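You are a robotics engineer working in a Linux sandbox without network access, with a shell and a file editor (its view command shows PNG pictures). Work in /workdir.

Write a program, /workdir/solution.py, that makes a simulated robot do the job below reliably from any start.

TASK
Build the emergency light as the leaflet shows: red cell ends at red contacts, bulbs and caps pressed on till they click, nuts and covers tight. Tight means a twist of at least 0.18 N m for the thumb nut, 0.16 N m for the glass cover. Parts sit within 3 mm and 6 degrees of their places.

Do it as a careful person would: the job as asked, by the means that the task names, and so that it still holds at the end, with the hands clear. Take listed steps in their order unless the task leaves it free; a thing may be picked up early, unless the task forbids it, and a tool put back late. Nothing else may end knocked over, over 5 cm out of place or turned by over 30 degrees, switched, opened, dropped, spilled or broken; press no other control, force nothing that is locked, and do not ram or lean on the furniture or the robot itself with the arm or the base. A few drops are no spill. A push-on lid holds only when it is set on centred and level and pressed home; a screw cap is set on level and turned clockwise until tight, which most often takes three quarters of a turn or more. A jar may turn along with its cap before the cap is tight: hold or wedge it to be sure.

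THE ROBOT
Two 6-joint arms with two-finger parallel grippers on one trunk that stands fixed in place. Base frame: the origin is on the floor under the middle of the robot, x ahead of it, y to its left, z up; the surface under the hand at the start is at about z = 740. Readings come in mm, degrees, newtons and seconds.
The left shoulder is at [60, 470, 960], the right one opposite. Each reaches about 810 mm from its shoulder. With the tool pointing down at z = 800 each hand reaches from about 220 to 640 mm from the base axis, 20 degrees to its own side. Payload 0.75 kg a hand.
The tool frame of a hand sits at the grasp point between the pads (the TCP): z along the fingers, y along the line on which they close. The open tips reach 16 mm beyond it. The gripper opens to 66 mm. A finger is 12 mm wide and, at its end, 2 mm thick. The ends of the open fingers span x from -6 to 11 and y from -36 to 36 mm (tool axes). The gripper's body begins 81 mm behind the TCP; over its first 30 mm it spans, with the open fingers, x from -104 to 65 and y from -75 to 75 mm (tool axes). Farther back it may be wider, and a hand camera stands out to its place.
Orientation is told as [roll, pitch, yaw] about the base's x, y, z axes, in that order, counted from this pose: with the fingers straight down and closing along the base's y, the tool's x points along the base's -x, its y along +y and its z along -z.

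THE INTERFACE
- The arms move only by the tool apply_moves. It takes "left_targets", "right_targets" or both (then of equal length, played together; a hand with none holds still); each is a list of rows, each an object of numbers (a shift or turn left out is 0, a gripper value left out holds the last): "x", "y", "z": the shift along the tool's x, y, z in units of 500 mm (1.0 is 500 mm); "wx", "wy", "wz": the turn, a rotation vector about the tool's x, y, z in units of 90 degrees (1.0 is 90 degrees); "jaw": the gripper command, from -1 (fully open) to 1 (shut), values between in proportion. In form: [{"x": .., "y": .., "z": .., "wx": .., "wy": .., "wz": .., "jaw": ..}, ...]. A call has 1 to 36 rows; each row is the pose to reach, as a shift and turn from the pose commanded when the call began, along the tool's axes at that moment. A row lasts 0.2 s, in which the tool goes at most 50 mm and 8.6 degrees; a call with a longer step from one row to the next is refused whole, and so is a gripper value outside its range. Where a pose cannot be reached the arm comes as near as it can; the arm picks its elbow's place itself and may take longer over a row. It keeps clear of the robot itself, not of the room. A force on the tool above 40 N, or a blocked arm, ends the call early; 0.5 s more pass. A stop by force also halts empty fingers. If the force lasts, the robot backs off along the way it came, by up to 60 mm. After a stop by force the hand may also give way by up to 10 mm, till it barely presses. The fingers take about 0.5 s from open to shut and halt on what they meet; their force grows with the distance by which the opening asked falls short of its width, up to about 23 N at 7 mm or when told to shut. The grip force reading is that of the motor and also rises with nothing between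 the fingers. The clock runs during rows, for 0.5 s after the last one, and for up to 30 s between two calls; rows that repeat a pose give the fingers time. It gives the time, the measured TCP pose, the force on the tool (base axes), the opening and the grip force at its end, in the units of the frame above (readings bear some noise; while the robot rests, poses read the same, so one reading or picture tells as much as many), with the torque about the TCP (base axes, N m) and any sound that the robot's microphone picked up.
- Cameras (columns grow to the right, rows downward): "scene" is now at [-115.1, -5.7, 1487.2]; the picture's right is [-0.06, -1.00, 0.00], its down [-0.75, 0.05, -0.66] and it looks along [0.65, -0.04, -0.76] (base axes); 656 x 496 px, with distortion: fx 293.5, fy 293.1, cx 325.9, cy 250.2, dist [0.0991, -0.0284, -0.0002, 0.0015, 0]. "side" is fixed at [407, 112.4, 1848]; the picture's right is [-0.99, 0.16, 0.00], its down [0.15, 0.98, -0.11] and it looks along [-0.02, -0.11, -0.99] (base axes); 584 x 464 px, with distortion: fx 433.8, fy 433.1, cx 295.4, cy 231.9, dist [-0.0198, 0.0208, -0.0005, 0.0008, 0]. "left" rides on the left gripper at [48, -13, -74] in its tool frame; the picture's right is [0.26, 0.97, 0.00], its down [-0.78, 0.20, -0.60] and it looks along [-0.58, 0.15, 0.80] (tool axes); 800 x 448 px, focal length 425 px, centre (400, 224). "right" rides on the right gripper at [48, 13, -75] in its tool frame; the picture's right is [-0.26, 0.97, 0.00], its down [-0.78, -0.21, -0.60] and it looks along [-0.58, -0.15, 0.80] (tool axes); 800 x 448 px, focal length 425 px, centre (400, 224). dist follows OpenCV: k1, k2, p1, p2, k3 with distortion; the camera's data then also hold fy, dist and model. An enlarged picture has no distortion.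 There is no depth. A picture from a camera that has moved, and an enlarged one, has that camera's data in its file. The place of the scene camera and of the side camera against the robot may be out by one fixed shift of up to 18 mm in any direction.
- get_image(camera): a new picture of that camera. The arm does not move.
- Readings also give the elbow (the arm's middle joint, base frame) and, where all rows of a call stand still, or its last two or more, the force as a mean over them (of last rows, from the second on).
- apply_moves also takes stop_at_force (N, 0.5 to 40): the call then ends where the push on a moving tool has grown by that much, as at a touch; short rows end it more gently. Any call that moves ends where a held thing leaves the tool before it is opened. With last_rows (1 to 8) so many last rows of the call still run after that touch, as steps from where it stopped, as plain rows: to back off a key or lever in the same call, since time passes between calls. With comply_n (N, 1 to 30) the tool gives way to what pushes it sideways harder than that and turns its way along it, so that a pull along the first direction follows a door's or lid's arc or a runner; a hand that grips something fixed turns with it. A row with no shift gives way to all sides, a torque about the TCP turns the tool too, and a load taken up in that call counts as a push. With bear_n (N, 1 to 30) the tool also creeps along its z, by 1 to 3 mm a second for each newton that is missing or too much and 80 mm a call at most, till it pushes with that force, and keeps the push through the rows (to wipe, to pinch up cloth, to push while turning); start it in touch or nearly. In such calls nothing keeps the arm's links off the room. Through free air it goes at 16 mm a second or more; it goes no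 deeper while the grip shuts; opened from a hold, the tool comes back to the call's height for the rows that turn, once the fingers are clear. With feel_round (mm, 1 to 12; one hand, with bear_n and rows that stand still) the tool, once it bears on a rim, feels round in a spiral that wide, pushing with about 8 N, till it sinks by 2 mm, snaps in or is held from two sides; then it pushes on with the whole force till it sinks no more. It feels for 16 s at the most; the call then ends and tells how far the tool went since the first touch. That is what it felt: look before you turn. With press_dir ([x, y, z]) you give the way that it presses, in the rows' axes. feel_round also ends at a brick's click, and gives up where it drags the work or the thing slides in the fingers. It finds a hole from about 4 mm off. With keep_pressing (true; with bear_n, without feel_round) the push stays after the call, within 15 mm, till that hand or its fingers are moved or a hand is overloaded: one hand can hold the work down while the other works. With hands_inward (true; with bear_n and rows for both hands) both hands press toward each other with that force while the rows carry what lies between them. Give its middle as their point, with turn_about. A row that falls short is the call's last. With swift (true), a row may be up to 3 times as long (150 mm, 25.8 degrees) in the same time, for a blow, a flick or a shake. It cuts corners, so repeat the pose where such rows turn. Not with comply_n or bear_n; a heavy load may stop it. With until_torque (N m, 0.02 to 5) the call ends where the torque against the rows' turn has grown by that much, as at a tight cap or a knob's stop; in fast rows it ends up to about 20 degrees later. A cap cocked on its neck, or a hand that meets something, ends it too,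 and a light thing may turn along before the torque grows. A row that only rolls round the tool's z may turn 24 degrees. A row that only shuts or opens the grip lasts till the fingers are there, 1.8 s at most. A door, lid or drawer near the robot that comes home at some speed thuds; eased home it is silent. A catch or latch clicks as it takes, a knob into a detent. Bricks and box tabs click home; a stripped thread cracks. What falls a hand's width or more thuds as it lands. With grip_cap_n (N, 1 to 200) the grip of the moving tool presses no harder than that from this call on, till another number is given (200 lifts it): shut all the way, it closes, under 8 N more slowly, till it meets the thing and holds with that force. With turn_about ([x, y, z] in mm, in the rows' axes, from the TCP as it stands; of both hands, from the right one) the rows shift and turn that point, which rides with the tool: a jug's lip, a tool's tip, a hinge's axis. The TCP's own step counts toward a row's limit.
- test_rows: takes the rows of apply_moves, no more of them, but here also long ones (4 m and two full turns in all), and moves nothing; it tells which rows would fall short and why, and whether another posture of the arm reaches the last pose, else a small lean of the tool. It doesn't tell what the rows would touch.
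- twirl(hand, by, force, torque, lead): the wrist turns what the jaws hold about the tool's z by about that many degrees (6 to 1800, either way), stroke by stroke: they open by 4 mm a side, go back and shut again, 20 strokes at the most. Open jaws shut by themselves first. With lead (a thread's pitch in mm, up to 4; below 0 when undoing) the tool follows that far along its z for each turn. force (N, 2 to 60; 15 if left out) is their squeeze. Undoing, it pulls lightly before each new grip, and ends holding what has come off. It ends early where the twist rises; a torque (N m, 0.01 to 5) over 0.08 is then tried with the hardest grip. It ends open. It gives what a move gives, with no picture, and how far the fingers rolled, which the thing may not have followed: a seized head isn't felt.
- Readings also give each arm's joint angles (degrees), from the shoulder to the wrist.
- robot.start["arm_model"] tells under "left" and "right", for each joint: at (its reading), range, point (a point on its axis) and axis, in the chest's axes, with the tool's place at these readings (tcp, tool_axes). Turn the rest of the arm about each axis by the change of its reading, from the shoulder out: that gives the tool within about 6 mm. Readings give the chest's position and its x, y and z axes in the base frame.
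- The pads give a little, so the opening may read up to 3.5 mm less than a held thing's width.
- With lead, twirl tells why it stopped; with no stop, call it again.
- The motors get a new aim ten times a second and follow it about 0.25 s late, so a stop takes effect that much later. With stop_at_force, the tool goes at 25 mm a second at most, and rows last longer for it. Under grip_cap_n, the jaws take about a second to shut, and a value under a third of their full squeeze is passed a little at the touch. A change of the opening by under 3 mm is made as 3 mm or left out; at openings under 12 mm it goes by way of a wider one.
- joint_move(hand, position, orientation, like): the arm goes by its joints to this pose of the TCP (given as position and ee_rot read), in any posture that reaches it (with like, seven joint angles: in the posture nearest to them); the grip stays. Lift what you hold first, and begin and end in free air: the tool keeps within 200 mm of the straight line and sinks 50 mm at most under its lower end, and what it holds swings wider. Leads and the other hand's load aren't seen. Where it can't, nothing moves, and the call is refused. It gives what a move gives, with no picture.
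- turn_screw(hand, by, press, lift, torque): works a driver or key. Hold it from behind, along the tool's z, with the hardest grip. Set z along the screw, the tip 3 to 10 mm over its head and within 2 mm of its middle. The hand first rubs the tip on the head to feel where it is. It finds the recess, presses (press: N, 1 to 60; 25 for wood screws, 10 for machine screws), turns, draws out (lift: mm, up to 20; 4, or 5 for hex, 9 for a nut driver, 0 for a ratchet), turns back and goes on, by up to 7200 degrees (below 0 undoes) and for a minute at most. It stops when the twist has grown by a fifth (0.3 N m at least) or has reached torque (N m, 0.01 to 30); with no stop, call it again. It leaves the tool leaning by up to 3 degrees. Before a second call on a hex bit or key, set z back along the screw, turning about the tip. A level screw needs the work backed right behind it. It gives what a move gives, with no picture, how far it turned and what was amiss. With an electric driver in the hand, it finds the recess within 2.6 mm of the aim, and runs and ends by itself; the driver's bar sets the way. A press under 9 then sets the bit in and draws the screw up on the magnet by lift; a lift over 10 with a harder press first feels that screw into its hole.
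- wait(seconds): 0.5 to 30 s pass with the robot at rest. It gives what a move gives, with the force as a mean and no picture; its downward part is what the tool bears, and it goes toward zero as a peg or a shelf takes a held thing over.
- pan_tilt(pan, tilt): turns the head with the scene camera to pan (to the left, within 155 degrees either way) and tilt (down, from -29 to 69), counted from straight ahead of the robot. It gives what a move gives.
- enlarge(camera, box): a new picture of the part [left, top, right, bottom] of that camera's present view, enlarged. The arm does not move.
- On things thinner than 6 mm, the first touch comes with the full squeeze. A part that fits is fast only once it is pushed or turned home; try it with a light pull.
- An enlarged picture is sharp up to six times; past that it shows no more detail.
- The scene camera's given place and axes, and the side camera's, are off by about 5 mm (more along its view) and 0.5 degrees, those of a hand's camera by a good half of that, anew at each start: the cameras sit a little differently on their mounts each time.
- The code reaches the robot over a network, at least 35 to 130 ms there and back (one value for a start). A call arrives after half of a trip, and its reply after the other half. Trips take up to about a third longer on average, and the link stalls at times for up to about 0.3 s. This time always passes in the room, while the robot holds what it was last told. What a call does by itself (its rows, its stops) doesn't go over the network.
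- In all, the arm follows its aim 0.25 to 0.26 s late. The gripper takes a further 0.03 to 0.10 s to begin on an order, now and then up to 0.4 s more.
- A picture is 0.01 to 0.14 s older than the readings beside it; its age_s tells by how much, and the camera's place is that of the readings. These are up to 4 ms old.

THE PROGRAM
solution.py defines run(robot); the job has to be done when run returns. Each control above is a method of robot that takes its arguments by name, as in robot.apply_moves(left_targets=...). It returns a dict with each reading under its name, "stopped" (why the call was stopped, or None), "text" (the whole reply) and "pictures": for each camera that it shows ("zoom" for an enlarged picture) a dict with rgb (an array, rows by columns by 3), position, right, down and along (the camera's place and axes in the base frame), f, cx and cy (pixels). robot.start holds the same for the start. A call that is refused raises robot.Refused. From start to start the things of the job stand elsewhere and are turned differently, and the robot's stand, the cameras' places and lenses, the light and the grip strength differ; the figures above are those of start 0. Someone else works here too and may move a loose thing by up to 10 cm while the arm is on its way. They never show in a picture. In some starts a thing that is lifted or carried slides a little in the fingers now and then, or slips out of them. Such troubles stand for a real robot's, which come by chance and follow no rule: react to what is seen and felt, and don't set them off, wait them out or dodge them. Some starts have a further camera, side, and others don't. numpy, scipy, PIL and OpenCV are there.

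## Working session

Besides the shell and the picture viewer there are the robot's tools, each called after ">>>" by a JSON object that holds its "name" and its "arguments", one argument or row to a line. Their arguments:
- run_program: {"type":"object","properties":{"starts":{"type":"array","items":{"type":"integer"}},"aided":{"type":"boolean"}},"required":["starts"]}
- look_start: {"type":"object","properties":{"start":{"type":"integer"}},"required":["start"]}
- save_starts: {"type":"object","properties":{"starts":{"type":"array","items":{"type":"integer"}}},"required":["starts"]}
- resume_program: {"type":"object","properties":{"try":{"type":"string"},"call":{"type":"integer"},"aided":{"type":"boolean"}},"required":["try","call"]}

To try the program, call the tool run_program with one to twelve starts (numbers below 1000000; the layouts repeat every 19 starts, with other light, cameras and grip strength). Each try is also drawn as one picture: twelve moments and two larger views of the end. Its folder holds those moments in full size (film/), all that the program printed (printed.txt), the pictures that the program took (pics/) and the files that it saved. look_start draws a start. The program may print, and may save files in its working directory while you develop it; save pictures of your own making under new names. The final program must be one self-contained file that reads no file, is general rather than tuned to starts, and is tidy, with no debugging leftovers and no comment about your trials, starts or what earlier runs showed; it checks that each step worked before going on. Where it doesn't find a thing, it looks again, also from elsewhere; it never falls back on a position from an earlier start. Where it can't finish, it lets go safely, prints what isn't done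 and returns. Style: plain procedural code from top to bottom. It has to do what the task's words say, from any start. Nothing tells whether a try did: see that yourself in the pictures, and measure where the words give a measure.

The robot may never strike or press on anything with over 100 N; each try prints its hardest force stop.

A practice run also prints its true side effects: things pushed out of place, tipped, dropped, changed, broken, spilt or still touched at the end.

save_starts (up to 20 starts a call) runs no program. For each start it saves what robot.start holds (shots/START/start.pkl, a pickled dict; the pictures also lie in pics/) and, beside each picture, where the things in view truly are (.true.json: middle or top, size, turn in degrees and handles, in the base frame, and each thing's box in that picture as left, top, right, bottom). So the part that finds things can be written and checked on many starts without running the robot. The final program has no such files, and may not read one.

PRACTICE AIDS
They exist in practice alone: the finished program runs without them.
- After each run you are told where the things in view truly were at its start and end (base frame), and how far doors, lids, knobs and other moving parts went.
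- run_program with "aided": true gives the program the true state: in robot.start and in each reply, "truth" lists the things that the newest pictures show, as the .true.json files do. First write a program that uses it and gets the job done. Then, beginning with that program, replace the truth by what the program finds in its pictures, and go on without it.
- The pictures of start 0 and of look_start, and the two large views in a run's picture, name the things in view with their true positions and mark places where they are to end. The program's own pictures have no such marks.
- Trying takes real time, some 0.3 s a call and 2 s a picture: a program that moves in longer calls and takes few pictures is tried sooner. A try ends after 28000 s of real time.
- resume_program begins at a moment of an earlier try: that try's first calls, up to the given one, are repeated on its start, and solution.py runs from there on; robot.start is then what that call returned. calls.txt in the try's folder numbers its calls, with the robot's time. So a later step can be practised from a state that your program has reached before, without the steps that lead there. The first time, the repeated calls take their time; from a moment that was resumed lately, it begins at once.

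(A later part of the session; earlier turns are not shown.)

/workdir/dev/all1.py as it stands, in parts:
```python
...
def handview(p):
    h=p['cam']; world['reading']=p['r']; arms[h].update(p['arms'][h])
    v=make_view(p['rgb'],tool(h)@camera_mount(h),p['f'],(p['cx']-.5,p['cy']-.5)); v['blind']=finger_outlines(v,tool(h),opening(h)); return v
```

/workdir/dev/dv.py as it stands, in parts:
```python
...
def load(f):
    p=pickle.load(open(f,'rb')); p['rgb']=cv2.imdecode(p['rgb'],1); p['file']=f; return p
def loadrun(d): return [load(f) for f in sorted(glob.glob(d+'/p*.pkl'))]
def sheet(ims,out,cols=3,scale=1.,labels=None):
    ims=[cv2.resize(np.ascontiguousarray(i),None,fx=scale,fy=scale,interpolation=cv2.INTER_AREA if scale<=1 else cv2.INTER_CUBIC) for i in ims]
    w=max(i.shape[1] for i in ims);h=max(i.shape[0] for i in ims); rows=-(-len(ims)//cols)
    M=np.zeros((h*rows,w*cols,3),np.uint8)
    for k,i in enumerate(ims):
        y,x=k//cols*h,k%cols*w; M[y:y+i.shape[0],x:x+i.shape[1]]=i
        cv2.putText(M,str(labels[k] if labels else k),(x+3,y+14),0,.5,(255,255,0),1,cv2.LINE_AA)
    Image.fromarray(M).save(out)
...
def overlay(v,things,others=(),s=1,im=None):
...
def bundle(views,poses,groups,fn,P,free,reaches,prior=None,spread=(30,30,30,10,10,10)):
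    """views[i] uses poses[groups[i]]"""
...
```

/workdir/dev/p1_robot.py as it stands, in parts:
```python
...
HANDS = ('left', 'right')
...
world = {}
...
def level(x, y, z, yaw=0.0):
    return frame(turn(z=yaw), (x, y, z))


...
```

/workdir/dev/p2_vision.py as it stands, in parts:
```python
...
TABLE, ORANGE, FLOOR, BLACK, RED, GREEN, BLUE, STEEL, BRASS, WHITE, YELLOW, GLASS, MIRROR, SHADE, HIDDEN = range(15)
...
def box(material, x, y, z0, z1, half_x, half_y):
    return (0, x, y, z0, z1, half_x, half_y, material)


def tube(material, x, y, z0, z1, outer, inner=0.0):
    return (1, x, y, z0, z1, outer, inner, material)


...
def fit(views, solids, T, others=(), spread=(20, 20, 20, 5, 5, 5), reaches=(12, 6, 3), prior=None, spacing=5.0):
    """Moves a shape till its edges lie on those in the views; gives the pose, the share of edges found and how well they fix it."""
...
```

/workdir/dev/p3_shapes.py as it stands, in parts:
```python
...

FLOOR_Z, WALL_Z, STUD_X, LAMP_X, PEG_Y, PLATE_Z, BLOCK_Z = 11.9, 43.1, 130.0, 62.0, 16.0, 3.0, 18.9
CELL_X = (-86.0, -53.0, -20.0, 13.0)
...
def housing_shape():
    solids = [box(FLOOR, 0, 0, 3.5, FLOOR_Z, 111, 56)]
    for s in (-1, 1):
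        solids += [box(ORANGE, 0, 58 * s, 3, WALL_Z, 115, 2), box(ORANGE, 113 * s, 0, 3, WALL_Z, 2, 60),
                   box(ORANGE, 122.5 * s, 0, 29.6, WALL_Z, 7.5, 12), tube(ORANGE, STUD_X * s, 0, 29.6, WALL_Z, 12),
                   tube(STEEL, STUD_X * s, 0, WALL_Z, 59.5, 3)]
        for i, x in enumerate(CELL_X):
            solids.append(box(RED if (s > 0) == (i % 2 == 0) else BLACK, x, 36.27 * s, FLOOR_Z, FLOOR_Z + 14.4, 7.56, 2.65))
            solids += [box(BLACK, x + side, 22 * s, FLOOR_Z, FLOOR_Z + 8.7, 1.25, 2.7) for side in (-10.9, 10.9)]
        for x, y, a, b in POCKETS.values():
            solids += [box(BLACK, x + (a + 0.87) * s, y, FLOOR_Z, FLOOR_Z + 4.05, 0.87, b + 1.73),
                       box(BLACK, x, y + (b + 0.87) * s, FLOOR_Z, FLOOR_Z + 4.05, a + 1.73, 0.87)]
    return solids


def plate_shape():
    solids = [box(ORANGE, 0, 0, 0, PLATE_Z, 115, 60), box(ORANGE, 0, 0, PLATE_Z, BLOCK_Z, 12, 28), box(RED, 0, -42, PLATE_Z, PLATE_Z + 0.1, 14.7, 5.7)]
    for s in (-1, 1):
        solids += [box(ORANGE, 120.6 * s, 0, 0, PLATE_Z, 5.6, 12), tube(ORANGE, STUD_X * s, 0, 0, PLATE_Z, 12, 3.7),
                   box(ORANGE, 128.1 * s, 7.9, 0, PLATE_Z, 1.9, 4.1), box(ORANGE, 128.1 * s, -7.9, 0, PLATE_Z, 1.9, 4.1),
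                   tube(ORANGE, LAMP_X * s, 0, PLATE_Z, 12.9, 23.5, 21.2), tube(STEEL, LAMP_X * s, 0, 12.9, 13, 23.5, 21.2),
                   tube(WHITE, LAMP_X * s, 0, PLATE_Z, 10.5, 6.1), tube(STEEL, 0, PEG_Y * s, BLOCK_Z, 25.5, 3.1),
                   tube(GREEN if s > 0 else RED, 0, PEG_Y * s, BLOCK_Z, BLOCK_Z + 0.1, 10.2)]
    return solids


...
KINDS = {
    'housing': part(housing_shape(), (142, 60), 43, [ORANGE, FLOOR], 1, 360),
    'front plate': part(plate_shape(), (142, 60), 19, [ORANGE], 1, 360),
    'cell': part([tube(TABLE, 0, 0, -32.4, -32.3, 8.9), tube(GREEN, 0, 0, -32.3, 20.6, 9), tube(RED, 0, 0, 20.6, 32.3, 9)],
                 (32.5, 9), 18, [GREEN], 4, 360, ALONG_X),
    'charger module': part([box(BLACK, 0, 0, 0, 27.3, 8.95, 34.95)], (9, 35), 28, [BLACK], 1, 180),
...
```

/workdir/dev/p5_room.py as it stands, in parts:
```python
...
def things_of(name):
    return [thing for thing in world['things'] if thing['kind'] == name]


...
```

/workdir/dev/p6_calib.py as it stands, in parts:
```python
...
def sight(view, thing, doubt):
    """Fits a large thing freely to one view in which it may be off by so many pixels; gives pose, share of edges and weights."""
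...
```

```bash
cd /workdir; python - <<'E'
s=open('dev/p3_shapes.py').read()
s=s.replace("= 11.9, 43.1, 130.0, 62.0, 16.0, 3.0, 18.9","= 12.6, 44.0, 130.0, 62.0, 16.0, 4.0, 19.9").replace("box(FLOOR, 0, 0, 3.5,","box(FLOOR, 0, 0, 4.5,").replace("58 * s, 3, WALL_Z","58 * s, 4, WALL_Z").replace("113 * s, 0, 3, WALL_Z","113 * s, 0, 4, WALL_Z").replace("29.6, WALL_Z","30.5, WALL_Z").replace("WALL_Z, 59.5, 3)","WALL_Z, 59.8, 3)").replace("(142, 60), 43,","(142, 60), 44,")
s=s.replace("PLATE_Z, 12.9, 23.5","PLATE_Z, 13.9, 23.5").replace("12.9, 13, 23.5","13.9, 14, 23.5").replace("PLATE_Z, 10.5, 6.1","PLATE_Z, 11.5, 6.1").replace("BLOCK_Z, 25.5, 3.1","BLOCK_Z, 26, 3.1").replace("(142, 60), 19,","(142, 60), 20,")
open('dev/p3_shapes.py','w').write(s)
E
cat > dev/t20.py <<'E'
exec(open('dev/all1.py').read())
P={int(p['file'][-8:-4]):p for p in loadrun('runs/019_start18')}
n,W,A=pickle.load(open('runs/019_start18/state_plate.pkl','rb')); world.update(W); F=things_of('front plate')[0]
ims=[]
for k in(123,141,152,181,196,254):
    v=handview(P[k]); T0=F['pose'] if k>130 else level(244,114,752,-87)
    T=sight(v,dict(F,pose=T0),30)[0]; T,q,_=fit([v],KINDS['front plate']['solids'],T,(),(9,9,9,3,3,3),(8,5,3)); print(k,q,T[:3,3])
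    ims.append(overlay(v,[(KINDS['front plate']['solids'],T)]))
sheet(ims,'v/a.png',2,1.)
E
python dev/t20.py
```

```text
123 0.7325174825174825 [240.29 113.58 751.62]
141 0.7382113821138211 [411.67  54.86 783.28]
152 0.4276315789473684 [411.08  54.6  784.14]
181 0.7321428571428571 [411.83  54.06 782.55]
196 0.7650273224043715 [410.88  53.45 783.17]
254 0.7183098591549296 [411.13  53.22 783.58]
```

View /workdir/v/a.png

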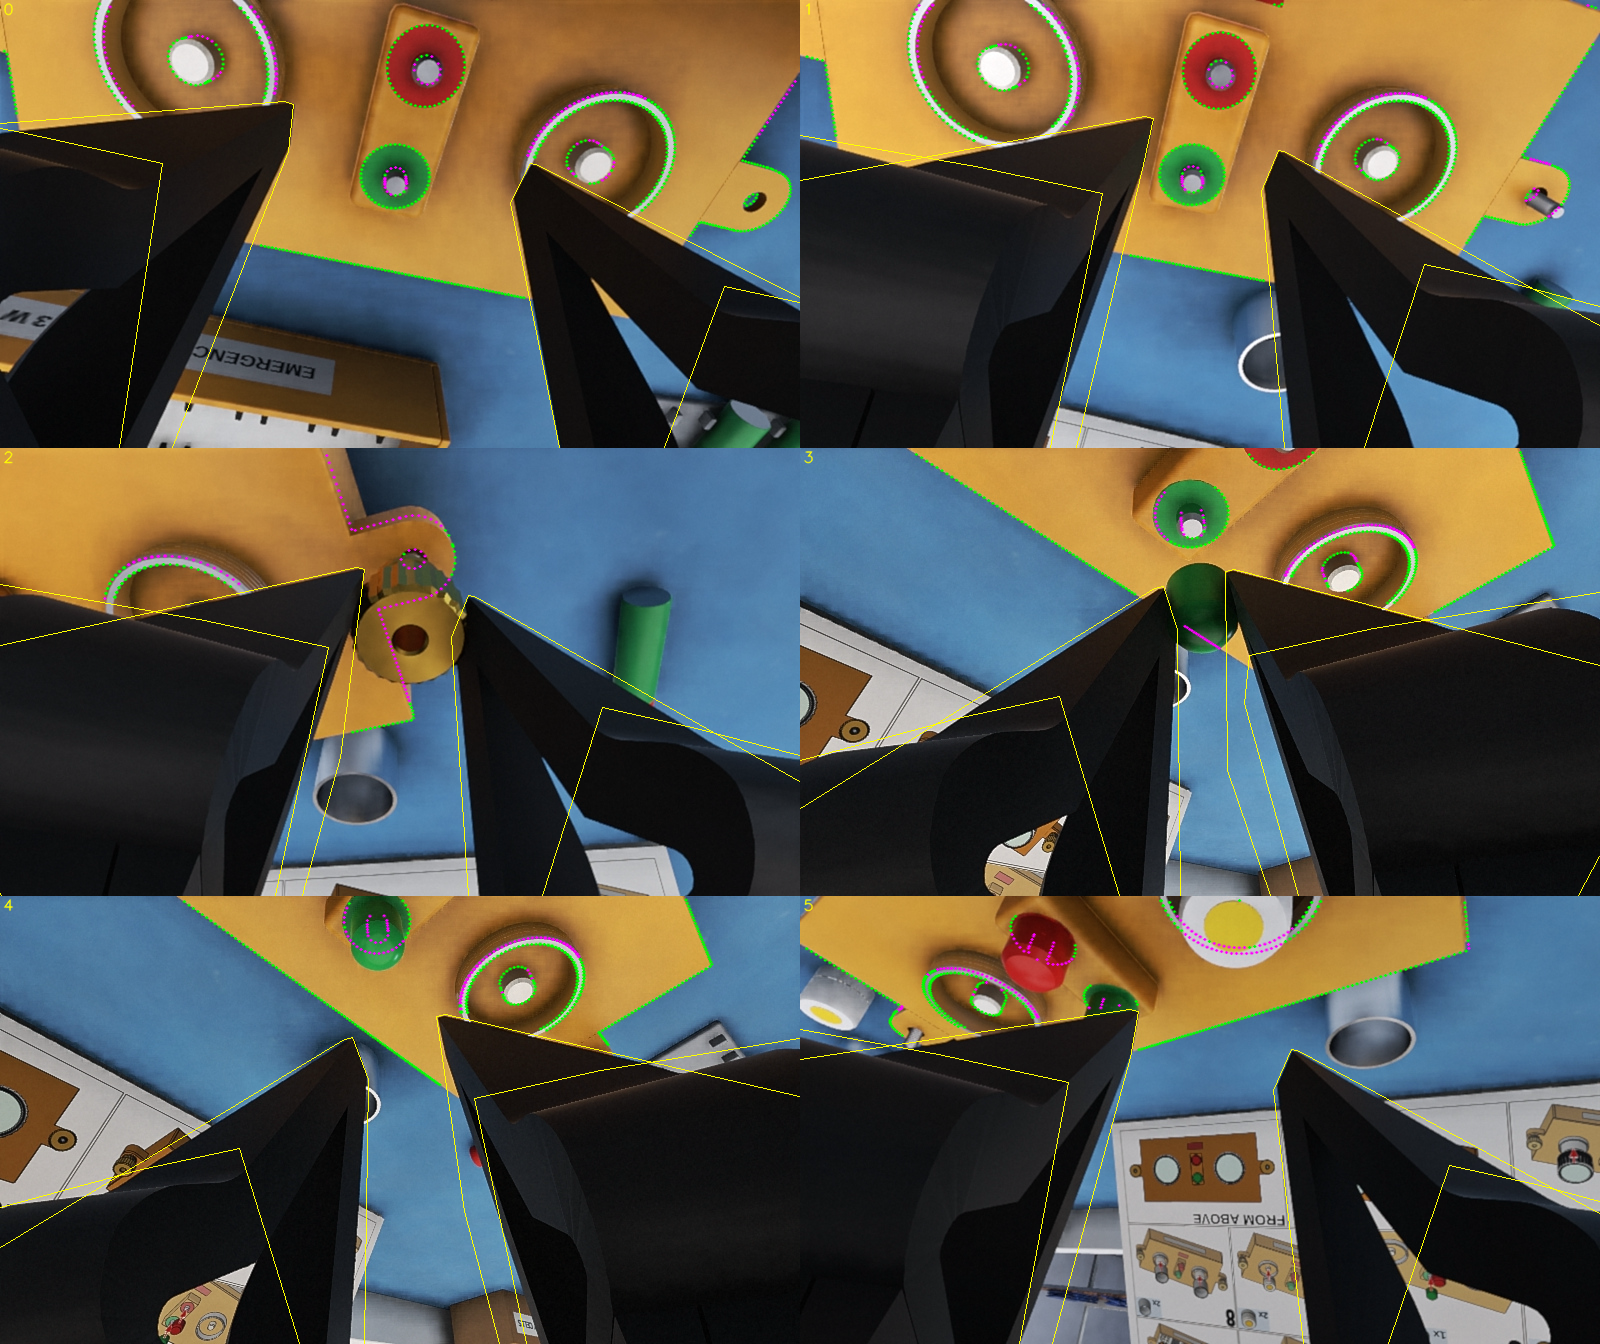

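```bash
cd /workdir; cat > dev/t21.py <<'E'
exec(open('dev/all1.py').read())
P={int(p['file'][-8:-4]):p for p in loadrun('runs/019_start18')}
n,W,A=pickle.load(open('runs/019_start18/state_plate.pkl','rb')); world.update(W); F=things_of('front plate')[0]
def plate(P):
    s_=[box(ORANGE,0,0,0,4,P['a'],P['b']),box(ORANGE,0,0,4,P['bz'],12,28),box(RED,0,P['ty'],4,4.1,P['ta'],P['tb'])]
    for s in(-1,1):
        s_+=[box(ORANGE,120.6*s,0,0,4,5.6,12),tube(ORANGE,130*s,0,0,4,12,P['hr']),box(ORANGE,128.1*s,7.9,0,4,1.9,4.1),box(ORANGE,128.1*s,-7.9,0,4,1.9,4.1),
         tube(ORANGE,P['lx']*s,0,4,P['rz']-.1,P['ro'],P['ri']),tube(STEEL,P['lx']*s,0,P['rz']-.1,P['rz'],P['ro'],P['ri']),tube(WHITE,P['lx']*s,0,4,P['wz'],P['wr']),tube(STEEL,0,P['py']*s,P['bz'],P['pz'],P['pr']),tube(GREEN if s>0 else RED,0,P['py']*s,P['bz'],P['bz']+.1,P['dr'])]
    return np.array(s_,float)
P0=dict(a=115,b=60,bz=19.9,ty=-42,ta=14.7,tb=5.7,hr=3.7,lx=62,rz=14,ro=23.3,ri=21.2,wz=11.5,wr=6.1,py=16,pz=26,pr=3.1,dr=10.2)
V=[];T={}
for k in list(range(5,49))+[123,128,140,141]:
    if k in P and P[k]['cam']!='scene':
        for h in HANDS: P[k]['arms'][h]['trim']=A[h]['trim']
        v=handview(P[k]); T0=F['pose'] if k>130 else level(241,114,752+42*(k==128),-87)
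        X,q,_=sight(v,dict(F,pose=T0),30)
        if q>.6: T[len(V)]=X; V.append(v)
print(len(V)); bundle(V,T,range(len(V)),plate,P0,[k for k in P0 if k!='a'],(5,3,2))
E
python dev/t21.py; python - <<'E'
exec(open('/workdir/dev/all1.py').read())
P={int(p['file'][-8:-4]):p for p in loadrun('/workdir/runs/019_start18')}
ims=[]
for k,c in((148,(400,190)),(178,(400,160)),(211,(400,160)),(264,(400,170)),(322,(400,190)),(346,(400,190)),(143,(400,110)),(172,(400,110)),(201,(400,110)),(258,(400,110)),(315,(400,110)),(341,(400,110))):
    r=150 if k in(322,346) else 100
    ims.append(cv2.resize(P[k]['rgb'][max(c[1]-r,0):c[1]+r,c[0]-r:c[0]+r],(290,290),interpolation=cv2.INTER_CUBIC))
sheet(ims,'/workdir/v/a.png',6)
E
```

```text
21
5 mad 0.321; 3 mad 0.310; 2 mad 0.283; 
b=59.93, bz=19.92, ty=-42.18, ta=14.97, tb=6.04, hr=4.02, lx=62.18, rz=13.75, ro=23.97, ri=21.33, wz=11.03, wr=5.96, py=16.06, pz=24.97?, pr=3.92, dr=10.37
```

View /workdir/v/a.png

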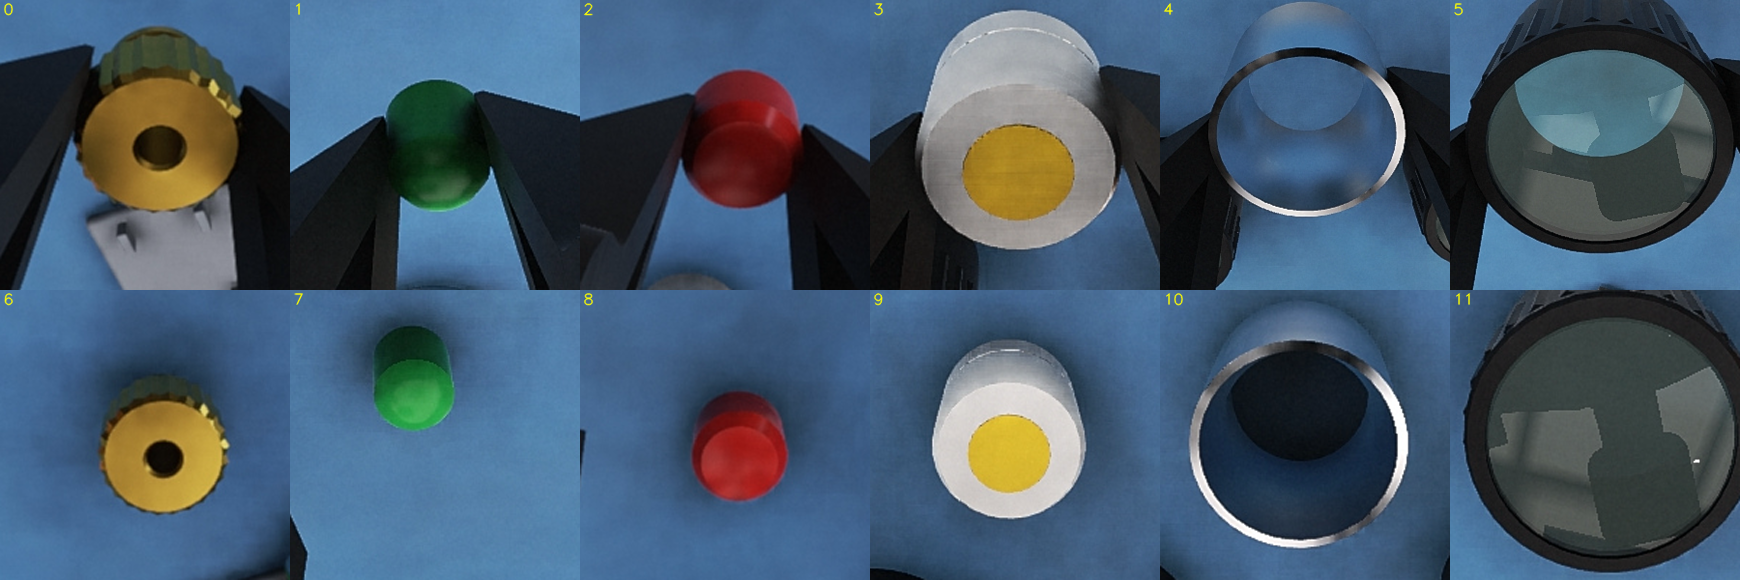

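```bash
cd /workdir; ls; ls dev; wc -l dev/p[0-9]_*.py dev/harness.py dev/e13.py; cat dev/p1_robot.py
```

```text
dev
mont.py
pics
runs
shots
solution.py
start0
v
all0.py
all1.py
base0.py
dv.py
e1.py
e10.py
e11.py
e12.py
e13.py
e2.py
e3.py
e4.py
e5.py
e6.py
e7.py
e8.py
e9.py
h5.py
harness.py
jl.py
kin.py
mk.sh
models0.py
mv.py
p1_robot.py
p2_vision.py
p3_shapes.py
p4_find.py
p5_room.py
p6_calib.py
p7_plan.py
p8_handle.py
t1.py
t10.py
t11.py
t12.py
t13.py
t14.py
t15.py
t16.py
t17.py
t18.py
t19.py
t2.py
t20.py
t21.py
t3.py
t4.py
t5.py
t6.py
t7.py
t8.py
t9.py
vis.py
  253 dev/p1_robot.py
  230 dev/p2_vision.py
   68 dev/p3_shapes.py
  154 dev/p4_find.py
  119 dev/p5_room.py
  108 dev/p6_calib.py
   95 dev/p7_plan.py
  104 dev/p8_handle.py
   45 dev/harness.py
   43 dev/e13.py
 1219 total
import cv2
import numpy as np
from scipy.optimize import least_squares
from scipy.spatial.transform import Rotation as Rot

# ---------------------------------------------------------------- poses and kinematics

HANDS = ('left', 'right')
SIDE = {'left': 1.0, 'right': -1.0}
SHOULDER = {hand: np.array([60.0, 470.0 * SIDE[hand], 960.0]) for hand in HANDS}
UPPER_ARM, FOREARM, PALM, ELBOW_BEND = 305.83, 300.05, 199.7, 11.22
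TABLE_Z = 740.0
UP = np.array([0.0, 0.0, 1.0])
FINGERS_DOWN = np.diag([-1.0, 1.0, -1.0])

world = {}
arms = {hand: {} for hand in HANDS}


class Trouble(Exception):
    """A step has not worked."""


def turn(x=0.0, y=0.0, z=0.0):
    """The rotation matrix of a rotation vector in degrees."""
    return cv2.Rodrigues(np.radians([float(x), float(y), float(z)]))[0]


def turn_of(R):
    return Rot.from_matrix(R).as_rotvec(degrees=True)


def frame(R=np.eye(3), p=(0, 0, 0)):
    T = np.eye(4)
    T[:3, :3], T[:3, 3] = R, p
    return T


def level(x, y, z, yaw=0.0):
    return frame(turn(z=yaw), (x, y, z))


def heading(T):
    return np.degrees(np.arctan2(T[1, 0] - T[0, 1], T[0, 0] + T[1, 1]))


def inverse(T):
    return frame(T[:3, :3].T, -T[:3, :3].T @ T[:3, 3])


def carry(T, points):
    return np.asarray(points, float) @ T[:3, :3].T + T[:3, 3]


def nudged(T, change):
    """A pose shifted (mm) and turned (degrees) along and about the base's axes."""
    return frame(turn(*change[3:]) @ T[:3, :3], T[:3, 3] + change[:3])


def shifted(T, shift):
    return frame(T[:3, :3], T[:3, 3] + shift)


def gap_between(T, other):
    """The change that nudges the other pose into T."""
    return np.r_[T[:3, 3] - other[:3, 3], turn_of(T[:3, :3] @ other[:3, :3].T)]


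def forward(hand, q):
    s = SIDE[hand]
    swing = turn(z=-s * q[0])
    upper, fore = swing @ turn(y=q[1] + ELBOW_BEND), swing @ turn(y=q[1] + q[2])
    R = fore @ turn(z=-s * q[3]) @ turn(y=q[4]) @ turn(z=-s * q[5])
    return frame(R, SHOULDER[hand] + upper[:, 2] * UPPER_ARM + fore[:, 2] * FOREARM + R[:, 2] * PALM)


def backward(hand, T):
    s = SIDE[hand]
    wrist = T[:3, 3] - T[:3, 2] * PALM - SHOULDER[hand]
    bend = np.arccos(np.clip((wrist @ wrist - UPPER_ARM ** 2 - FOREARM ** 2) / (2 * UPPER_ARM * FOREARM), -1, 1))
    swing = np.arctan2(wrist[1], wrist[0])
    lean = np.arctan2(np.hypot(*wrist[:2]), wrist[2]) - np.arctan2(FOREARM * np.sin(bend), UPPER_ARM + FOREARM * np.cos(bend))
    M = (turn(z=np.degrees(swing)) @ turn(y=np.degrees(lean + bend))).T @ T[:3, :3]
    q = [-s * swing, lean, bend, -s * np.arctan2(M[1, 2], M[0, 2]), np.arccos(np.clip(M[2, 2], -1, 1)), -s * np.arctan2(M[2, 1], -M[2, 0])]
    return np.degrees(q) + (0, -ELBOW_BEND, ELBOW_BEND, 0, 0, 0)


def true_pose(hand, q, trim=None):
    """Where the tool truly is at these joint readings. The trim holds six joint offsets and a shift of the shoulder."""
    trim = arms[hand]['trim'] if trim is None else trim
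    return shifted(forward(hand, q + trim[:6]), trim[6:9])


def camera_mount(hand, trim=None):
    trim = arms[hand]['trim'] if trim is None else trim
    return nudged(arms[hand]['mount'], trim[9:])


def joints_for(hand, T):
    trim = arms[hand]['trim']
    return backward(hand, shifted(T, -trim[6:9])) - trim[:6]


def reachable(hand, T):
    q = joints_for(hand, T)
    return bool((q > (-100, -40, 30, -85, 12, -168)).all() and (q < (100, 69, 160, 85, 120, 168)).all())


# ---------------------------------------------------------------- moving the arms

def ask(control, **arguments):
    reply = getattr(world['robot'], control)(**arguments)
    if 'left_position' in reply:
        world['reading'] = reply
    return reply


def read_pose(hand):
    angles = world['reading'][hand + '_ee_rot']
    return frame(Rot.from_euler('xyz', angles, degrees=True).as_matrix() @ FINGERS_DOWN, world['reading'][hand + '_position'])


def joints(hand):
    return backward(hand, read_pose(hand))


def tool(hand):
    return true_pose(hand, joints(hand))


def opening(hand):
    return world['reading'][hand + '_finger_gap']


def play_of(hand, q):
    """By how much each joint stays off its aim when it turns up and when it turns down: sag, less or plus friction."""
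    outward = forward(hand, q)[:3, 2] @ turn(z=-SIDE[hand] * q[0])[:, 0]
    elbow_load = np.sin(np.radians(q[1] + q[2])) + 0.4 * outward
    shoulder_load = np.sin(np.radians(q[1] + ELBOW_BEND)) + 0.7 * elbow_load
    return (np.array([-0.1, 0.2 * shoulder_load, 0.1 * elbow_load, -0.2, -0.22, -0.22]),
            np.array([0.1, 1.4 * shoulder_load, 0.8 * elbow_load, 0.15, 0.12, 0.18]))


def row_between(T, goal):
    step = inverse(T) @ goal
    return dict(zip(('x', 'y', 'z', 'wx', 'wy', 'wz'), np.r_[step[:3, 3] / 500, turn_of(step[:3, :3]) / 90].tolist()))


def play(hand, path, gap=None, **options):
    """Sends the arm's aim through a list of joint angles; gives the reply."""
    arm = arms[hand]
    start = forward(hand, arm['aim'])
    rows = [row_between(start, forward(hand, q)) for q in path]
    if gap is not None:
        rows = [dict(row, jaw=float(np.clip(1 - gap / 33, -1, 1))) for row in rows]
    reply = ask('apply_moves', **{hand + '_targets': rows}, **options)
    arm['aim'] = np.array(path[-1])
    if reply['stopped'] or 'out of reach' in reply['text'] or 'bear_n' in options:
        lose_aim(hand)
    return reply


def lose_aim(hand):
    """After a stop, or a control that moves by itself, the aim is known only roughly."""
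    arms[hand].update(aim=joints(hand), sure=False)


def aim_at(hand, q):
    """Sets the aim anew by a joint move; only in free air."""
    T = forward(hand, q)
    angles = Rot.from_matrix(T[:3, :3] @ FINGERS_DOWN).as_euler('xyz', degrees=True)
    ask('joint_move', hand=hand, position=T[:3, 3].tolist(), orientation=angles.tolist(), like=np.insert(q, 2, 0).tolist())
    arms[hand].update(aim=np.array(q), sure=True)


def rows_needed(hand, first, last, stride):
    poses = [forward(hand, first + (last - first) * s) for s in np.linspace(0, 1, 9)]
    steps = np.array([gap_between(a, b) for a, b in zip(poses, poses[1:])])
    return int(8 * max(np.linalg.norm(steps[:, :3], axis=1).max() / stride, np.linalg.norm(steps[:, 3:], axis=1).max() / 8)) + 1


def travel(hand, T, gap=None, stride=42.0):
    """A long move through free air, joint by joint."""
    if not arms[hand]['sure']:
        aim_at(hand, joints(hand) - np.mean(play_of(hand, joints(hand)), 0))
    goal, first = joints_for(hand, T), arms[hand]['aim']
    rising, falling = play_of(hand, goal)
    last = goal - np.where(goal > joints(hand), rising, falling)
    count = rows_needed(hand, first, last, stride)
    path = [first + (last - first) * (i + 1) / count for i in range(count)] + [last]
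    for i in range(0, len(path), 36):
        if play(hand, path[i:i + 36], gap)['stopped']:
            raise Trouble(f'the {hand} hand was stopped on its way')


def slide(hand, T, gap=None, stride=20.0, **options):
    """A short straight move that takes up the play of each joint as it goes."""
    now, aim = joints(hand), arms[hand]['aim']
    start = true_pose(hand, now)
    change = gap_between(T, start)
    count = min(int(max(np.linalg.norm(change[:3]) / stride, np.linalg.norm(change[3:]) / 5)) + 1, 35)
    path, lag = [], now - aim
    for i in range(count):
        q = joints_for(hand, nudged(start, change * (i + 1) / count))
        rising, falling = play_of(hand, q)
        edge = np.where(q > now, np.minimum(lag, rising), np.maximum(lag, falling))
        lag = lag + (edge - lag) * np.clip(np.abs(q - now) / 0.2, 0, 1) * 0.85
        path.append(q - lag)
        now = q
    return play(hand, path + path[-1:], gap, **options)


def settle(hand, T, within=0.7, tries=5):
    """Corrects the tool's place until the readings say that it is there."""
    for _ in range(tries):
        miss = gap_between(T, tool(hand))
        if np.linalg.norm(miss[:3] * (1, 1, 0.5)) < within and np.linalg.norm(miss[3:]) < within:
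            return
        if slide(hand, T)['stopped']:
            raise Trouble(f'the {hand} hand met something')


def steer(hand, point, goal, within, tries=6):
    """Brings a point that rides with the tool over a place, by the wrist alone. Rocking frees its joints."""
    for _ in range(tries):
        q = joints(hand)
        here = carry(true_pose(hand, q), point)
        if np.linalg.norm((goal - here)[:2]) < within:
            return
        ways = np.array([(0, 0, 0, 1, 0, -np.cos(np.radians(q[4]))), (0, 0, 0, 0, 1, 0)])
        levers = np.array([carry(true_pose(hand, q + way), point) - here for way in ways])[:, :2]
        change = np.clip(np.linalg.solve(levers @ levers.T + 0.1 * np.eye(2), levers @ (goal - here)[:2]), -2, 2) @ ways
        aim = np.r_[arms[hand]['aim'][:3], (q + change)[3:]]
        play(hand, [aim + swing * ways.sum(0) for swing in (0.7, -0.6, 0.5, -0.4, 0.3, -0.2, 0, 0)])


def set_jaws(hand, gap):
    play(hand, [arms[hand]['aim']] * 3, gap)
    return opening(hand)


def wake(robot):
    """Reads how the cameras sit on the hands; they are trimmed later."""
    world.update(robot=robot, reading=robot.start, things=[], scene_shift=np.zeros(3))
    for hand in HANDS:
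        picture = robot.start['pictures'][hand]
        arms[hand].update(trim=np.zeros(15), mount=inverse(read_pose(hand)) @ camera_pose(picture))
        lose_aim(hand)


def camera_pose(picture):
    axes = np.c_[picture['right'], picture['down'], picture['along']]
    return frame(Rot.from_matrix(axes).as_matrix(), picture['position'])
```

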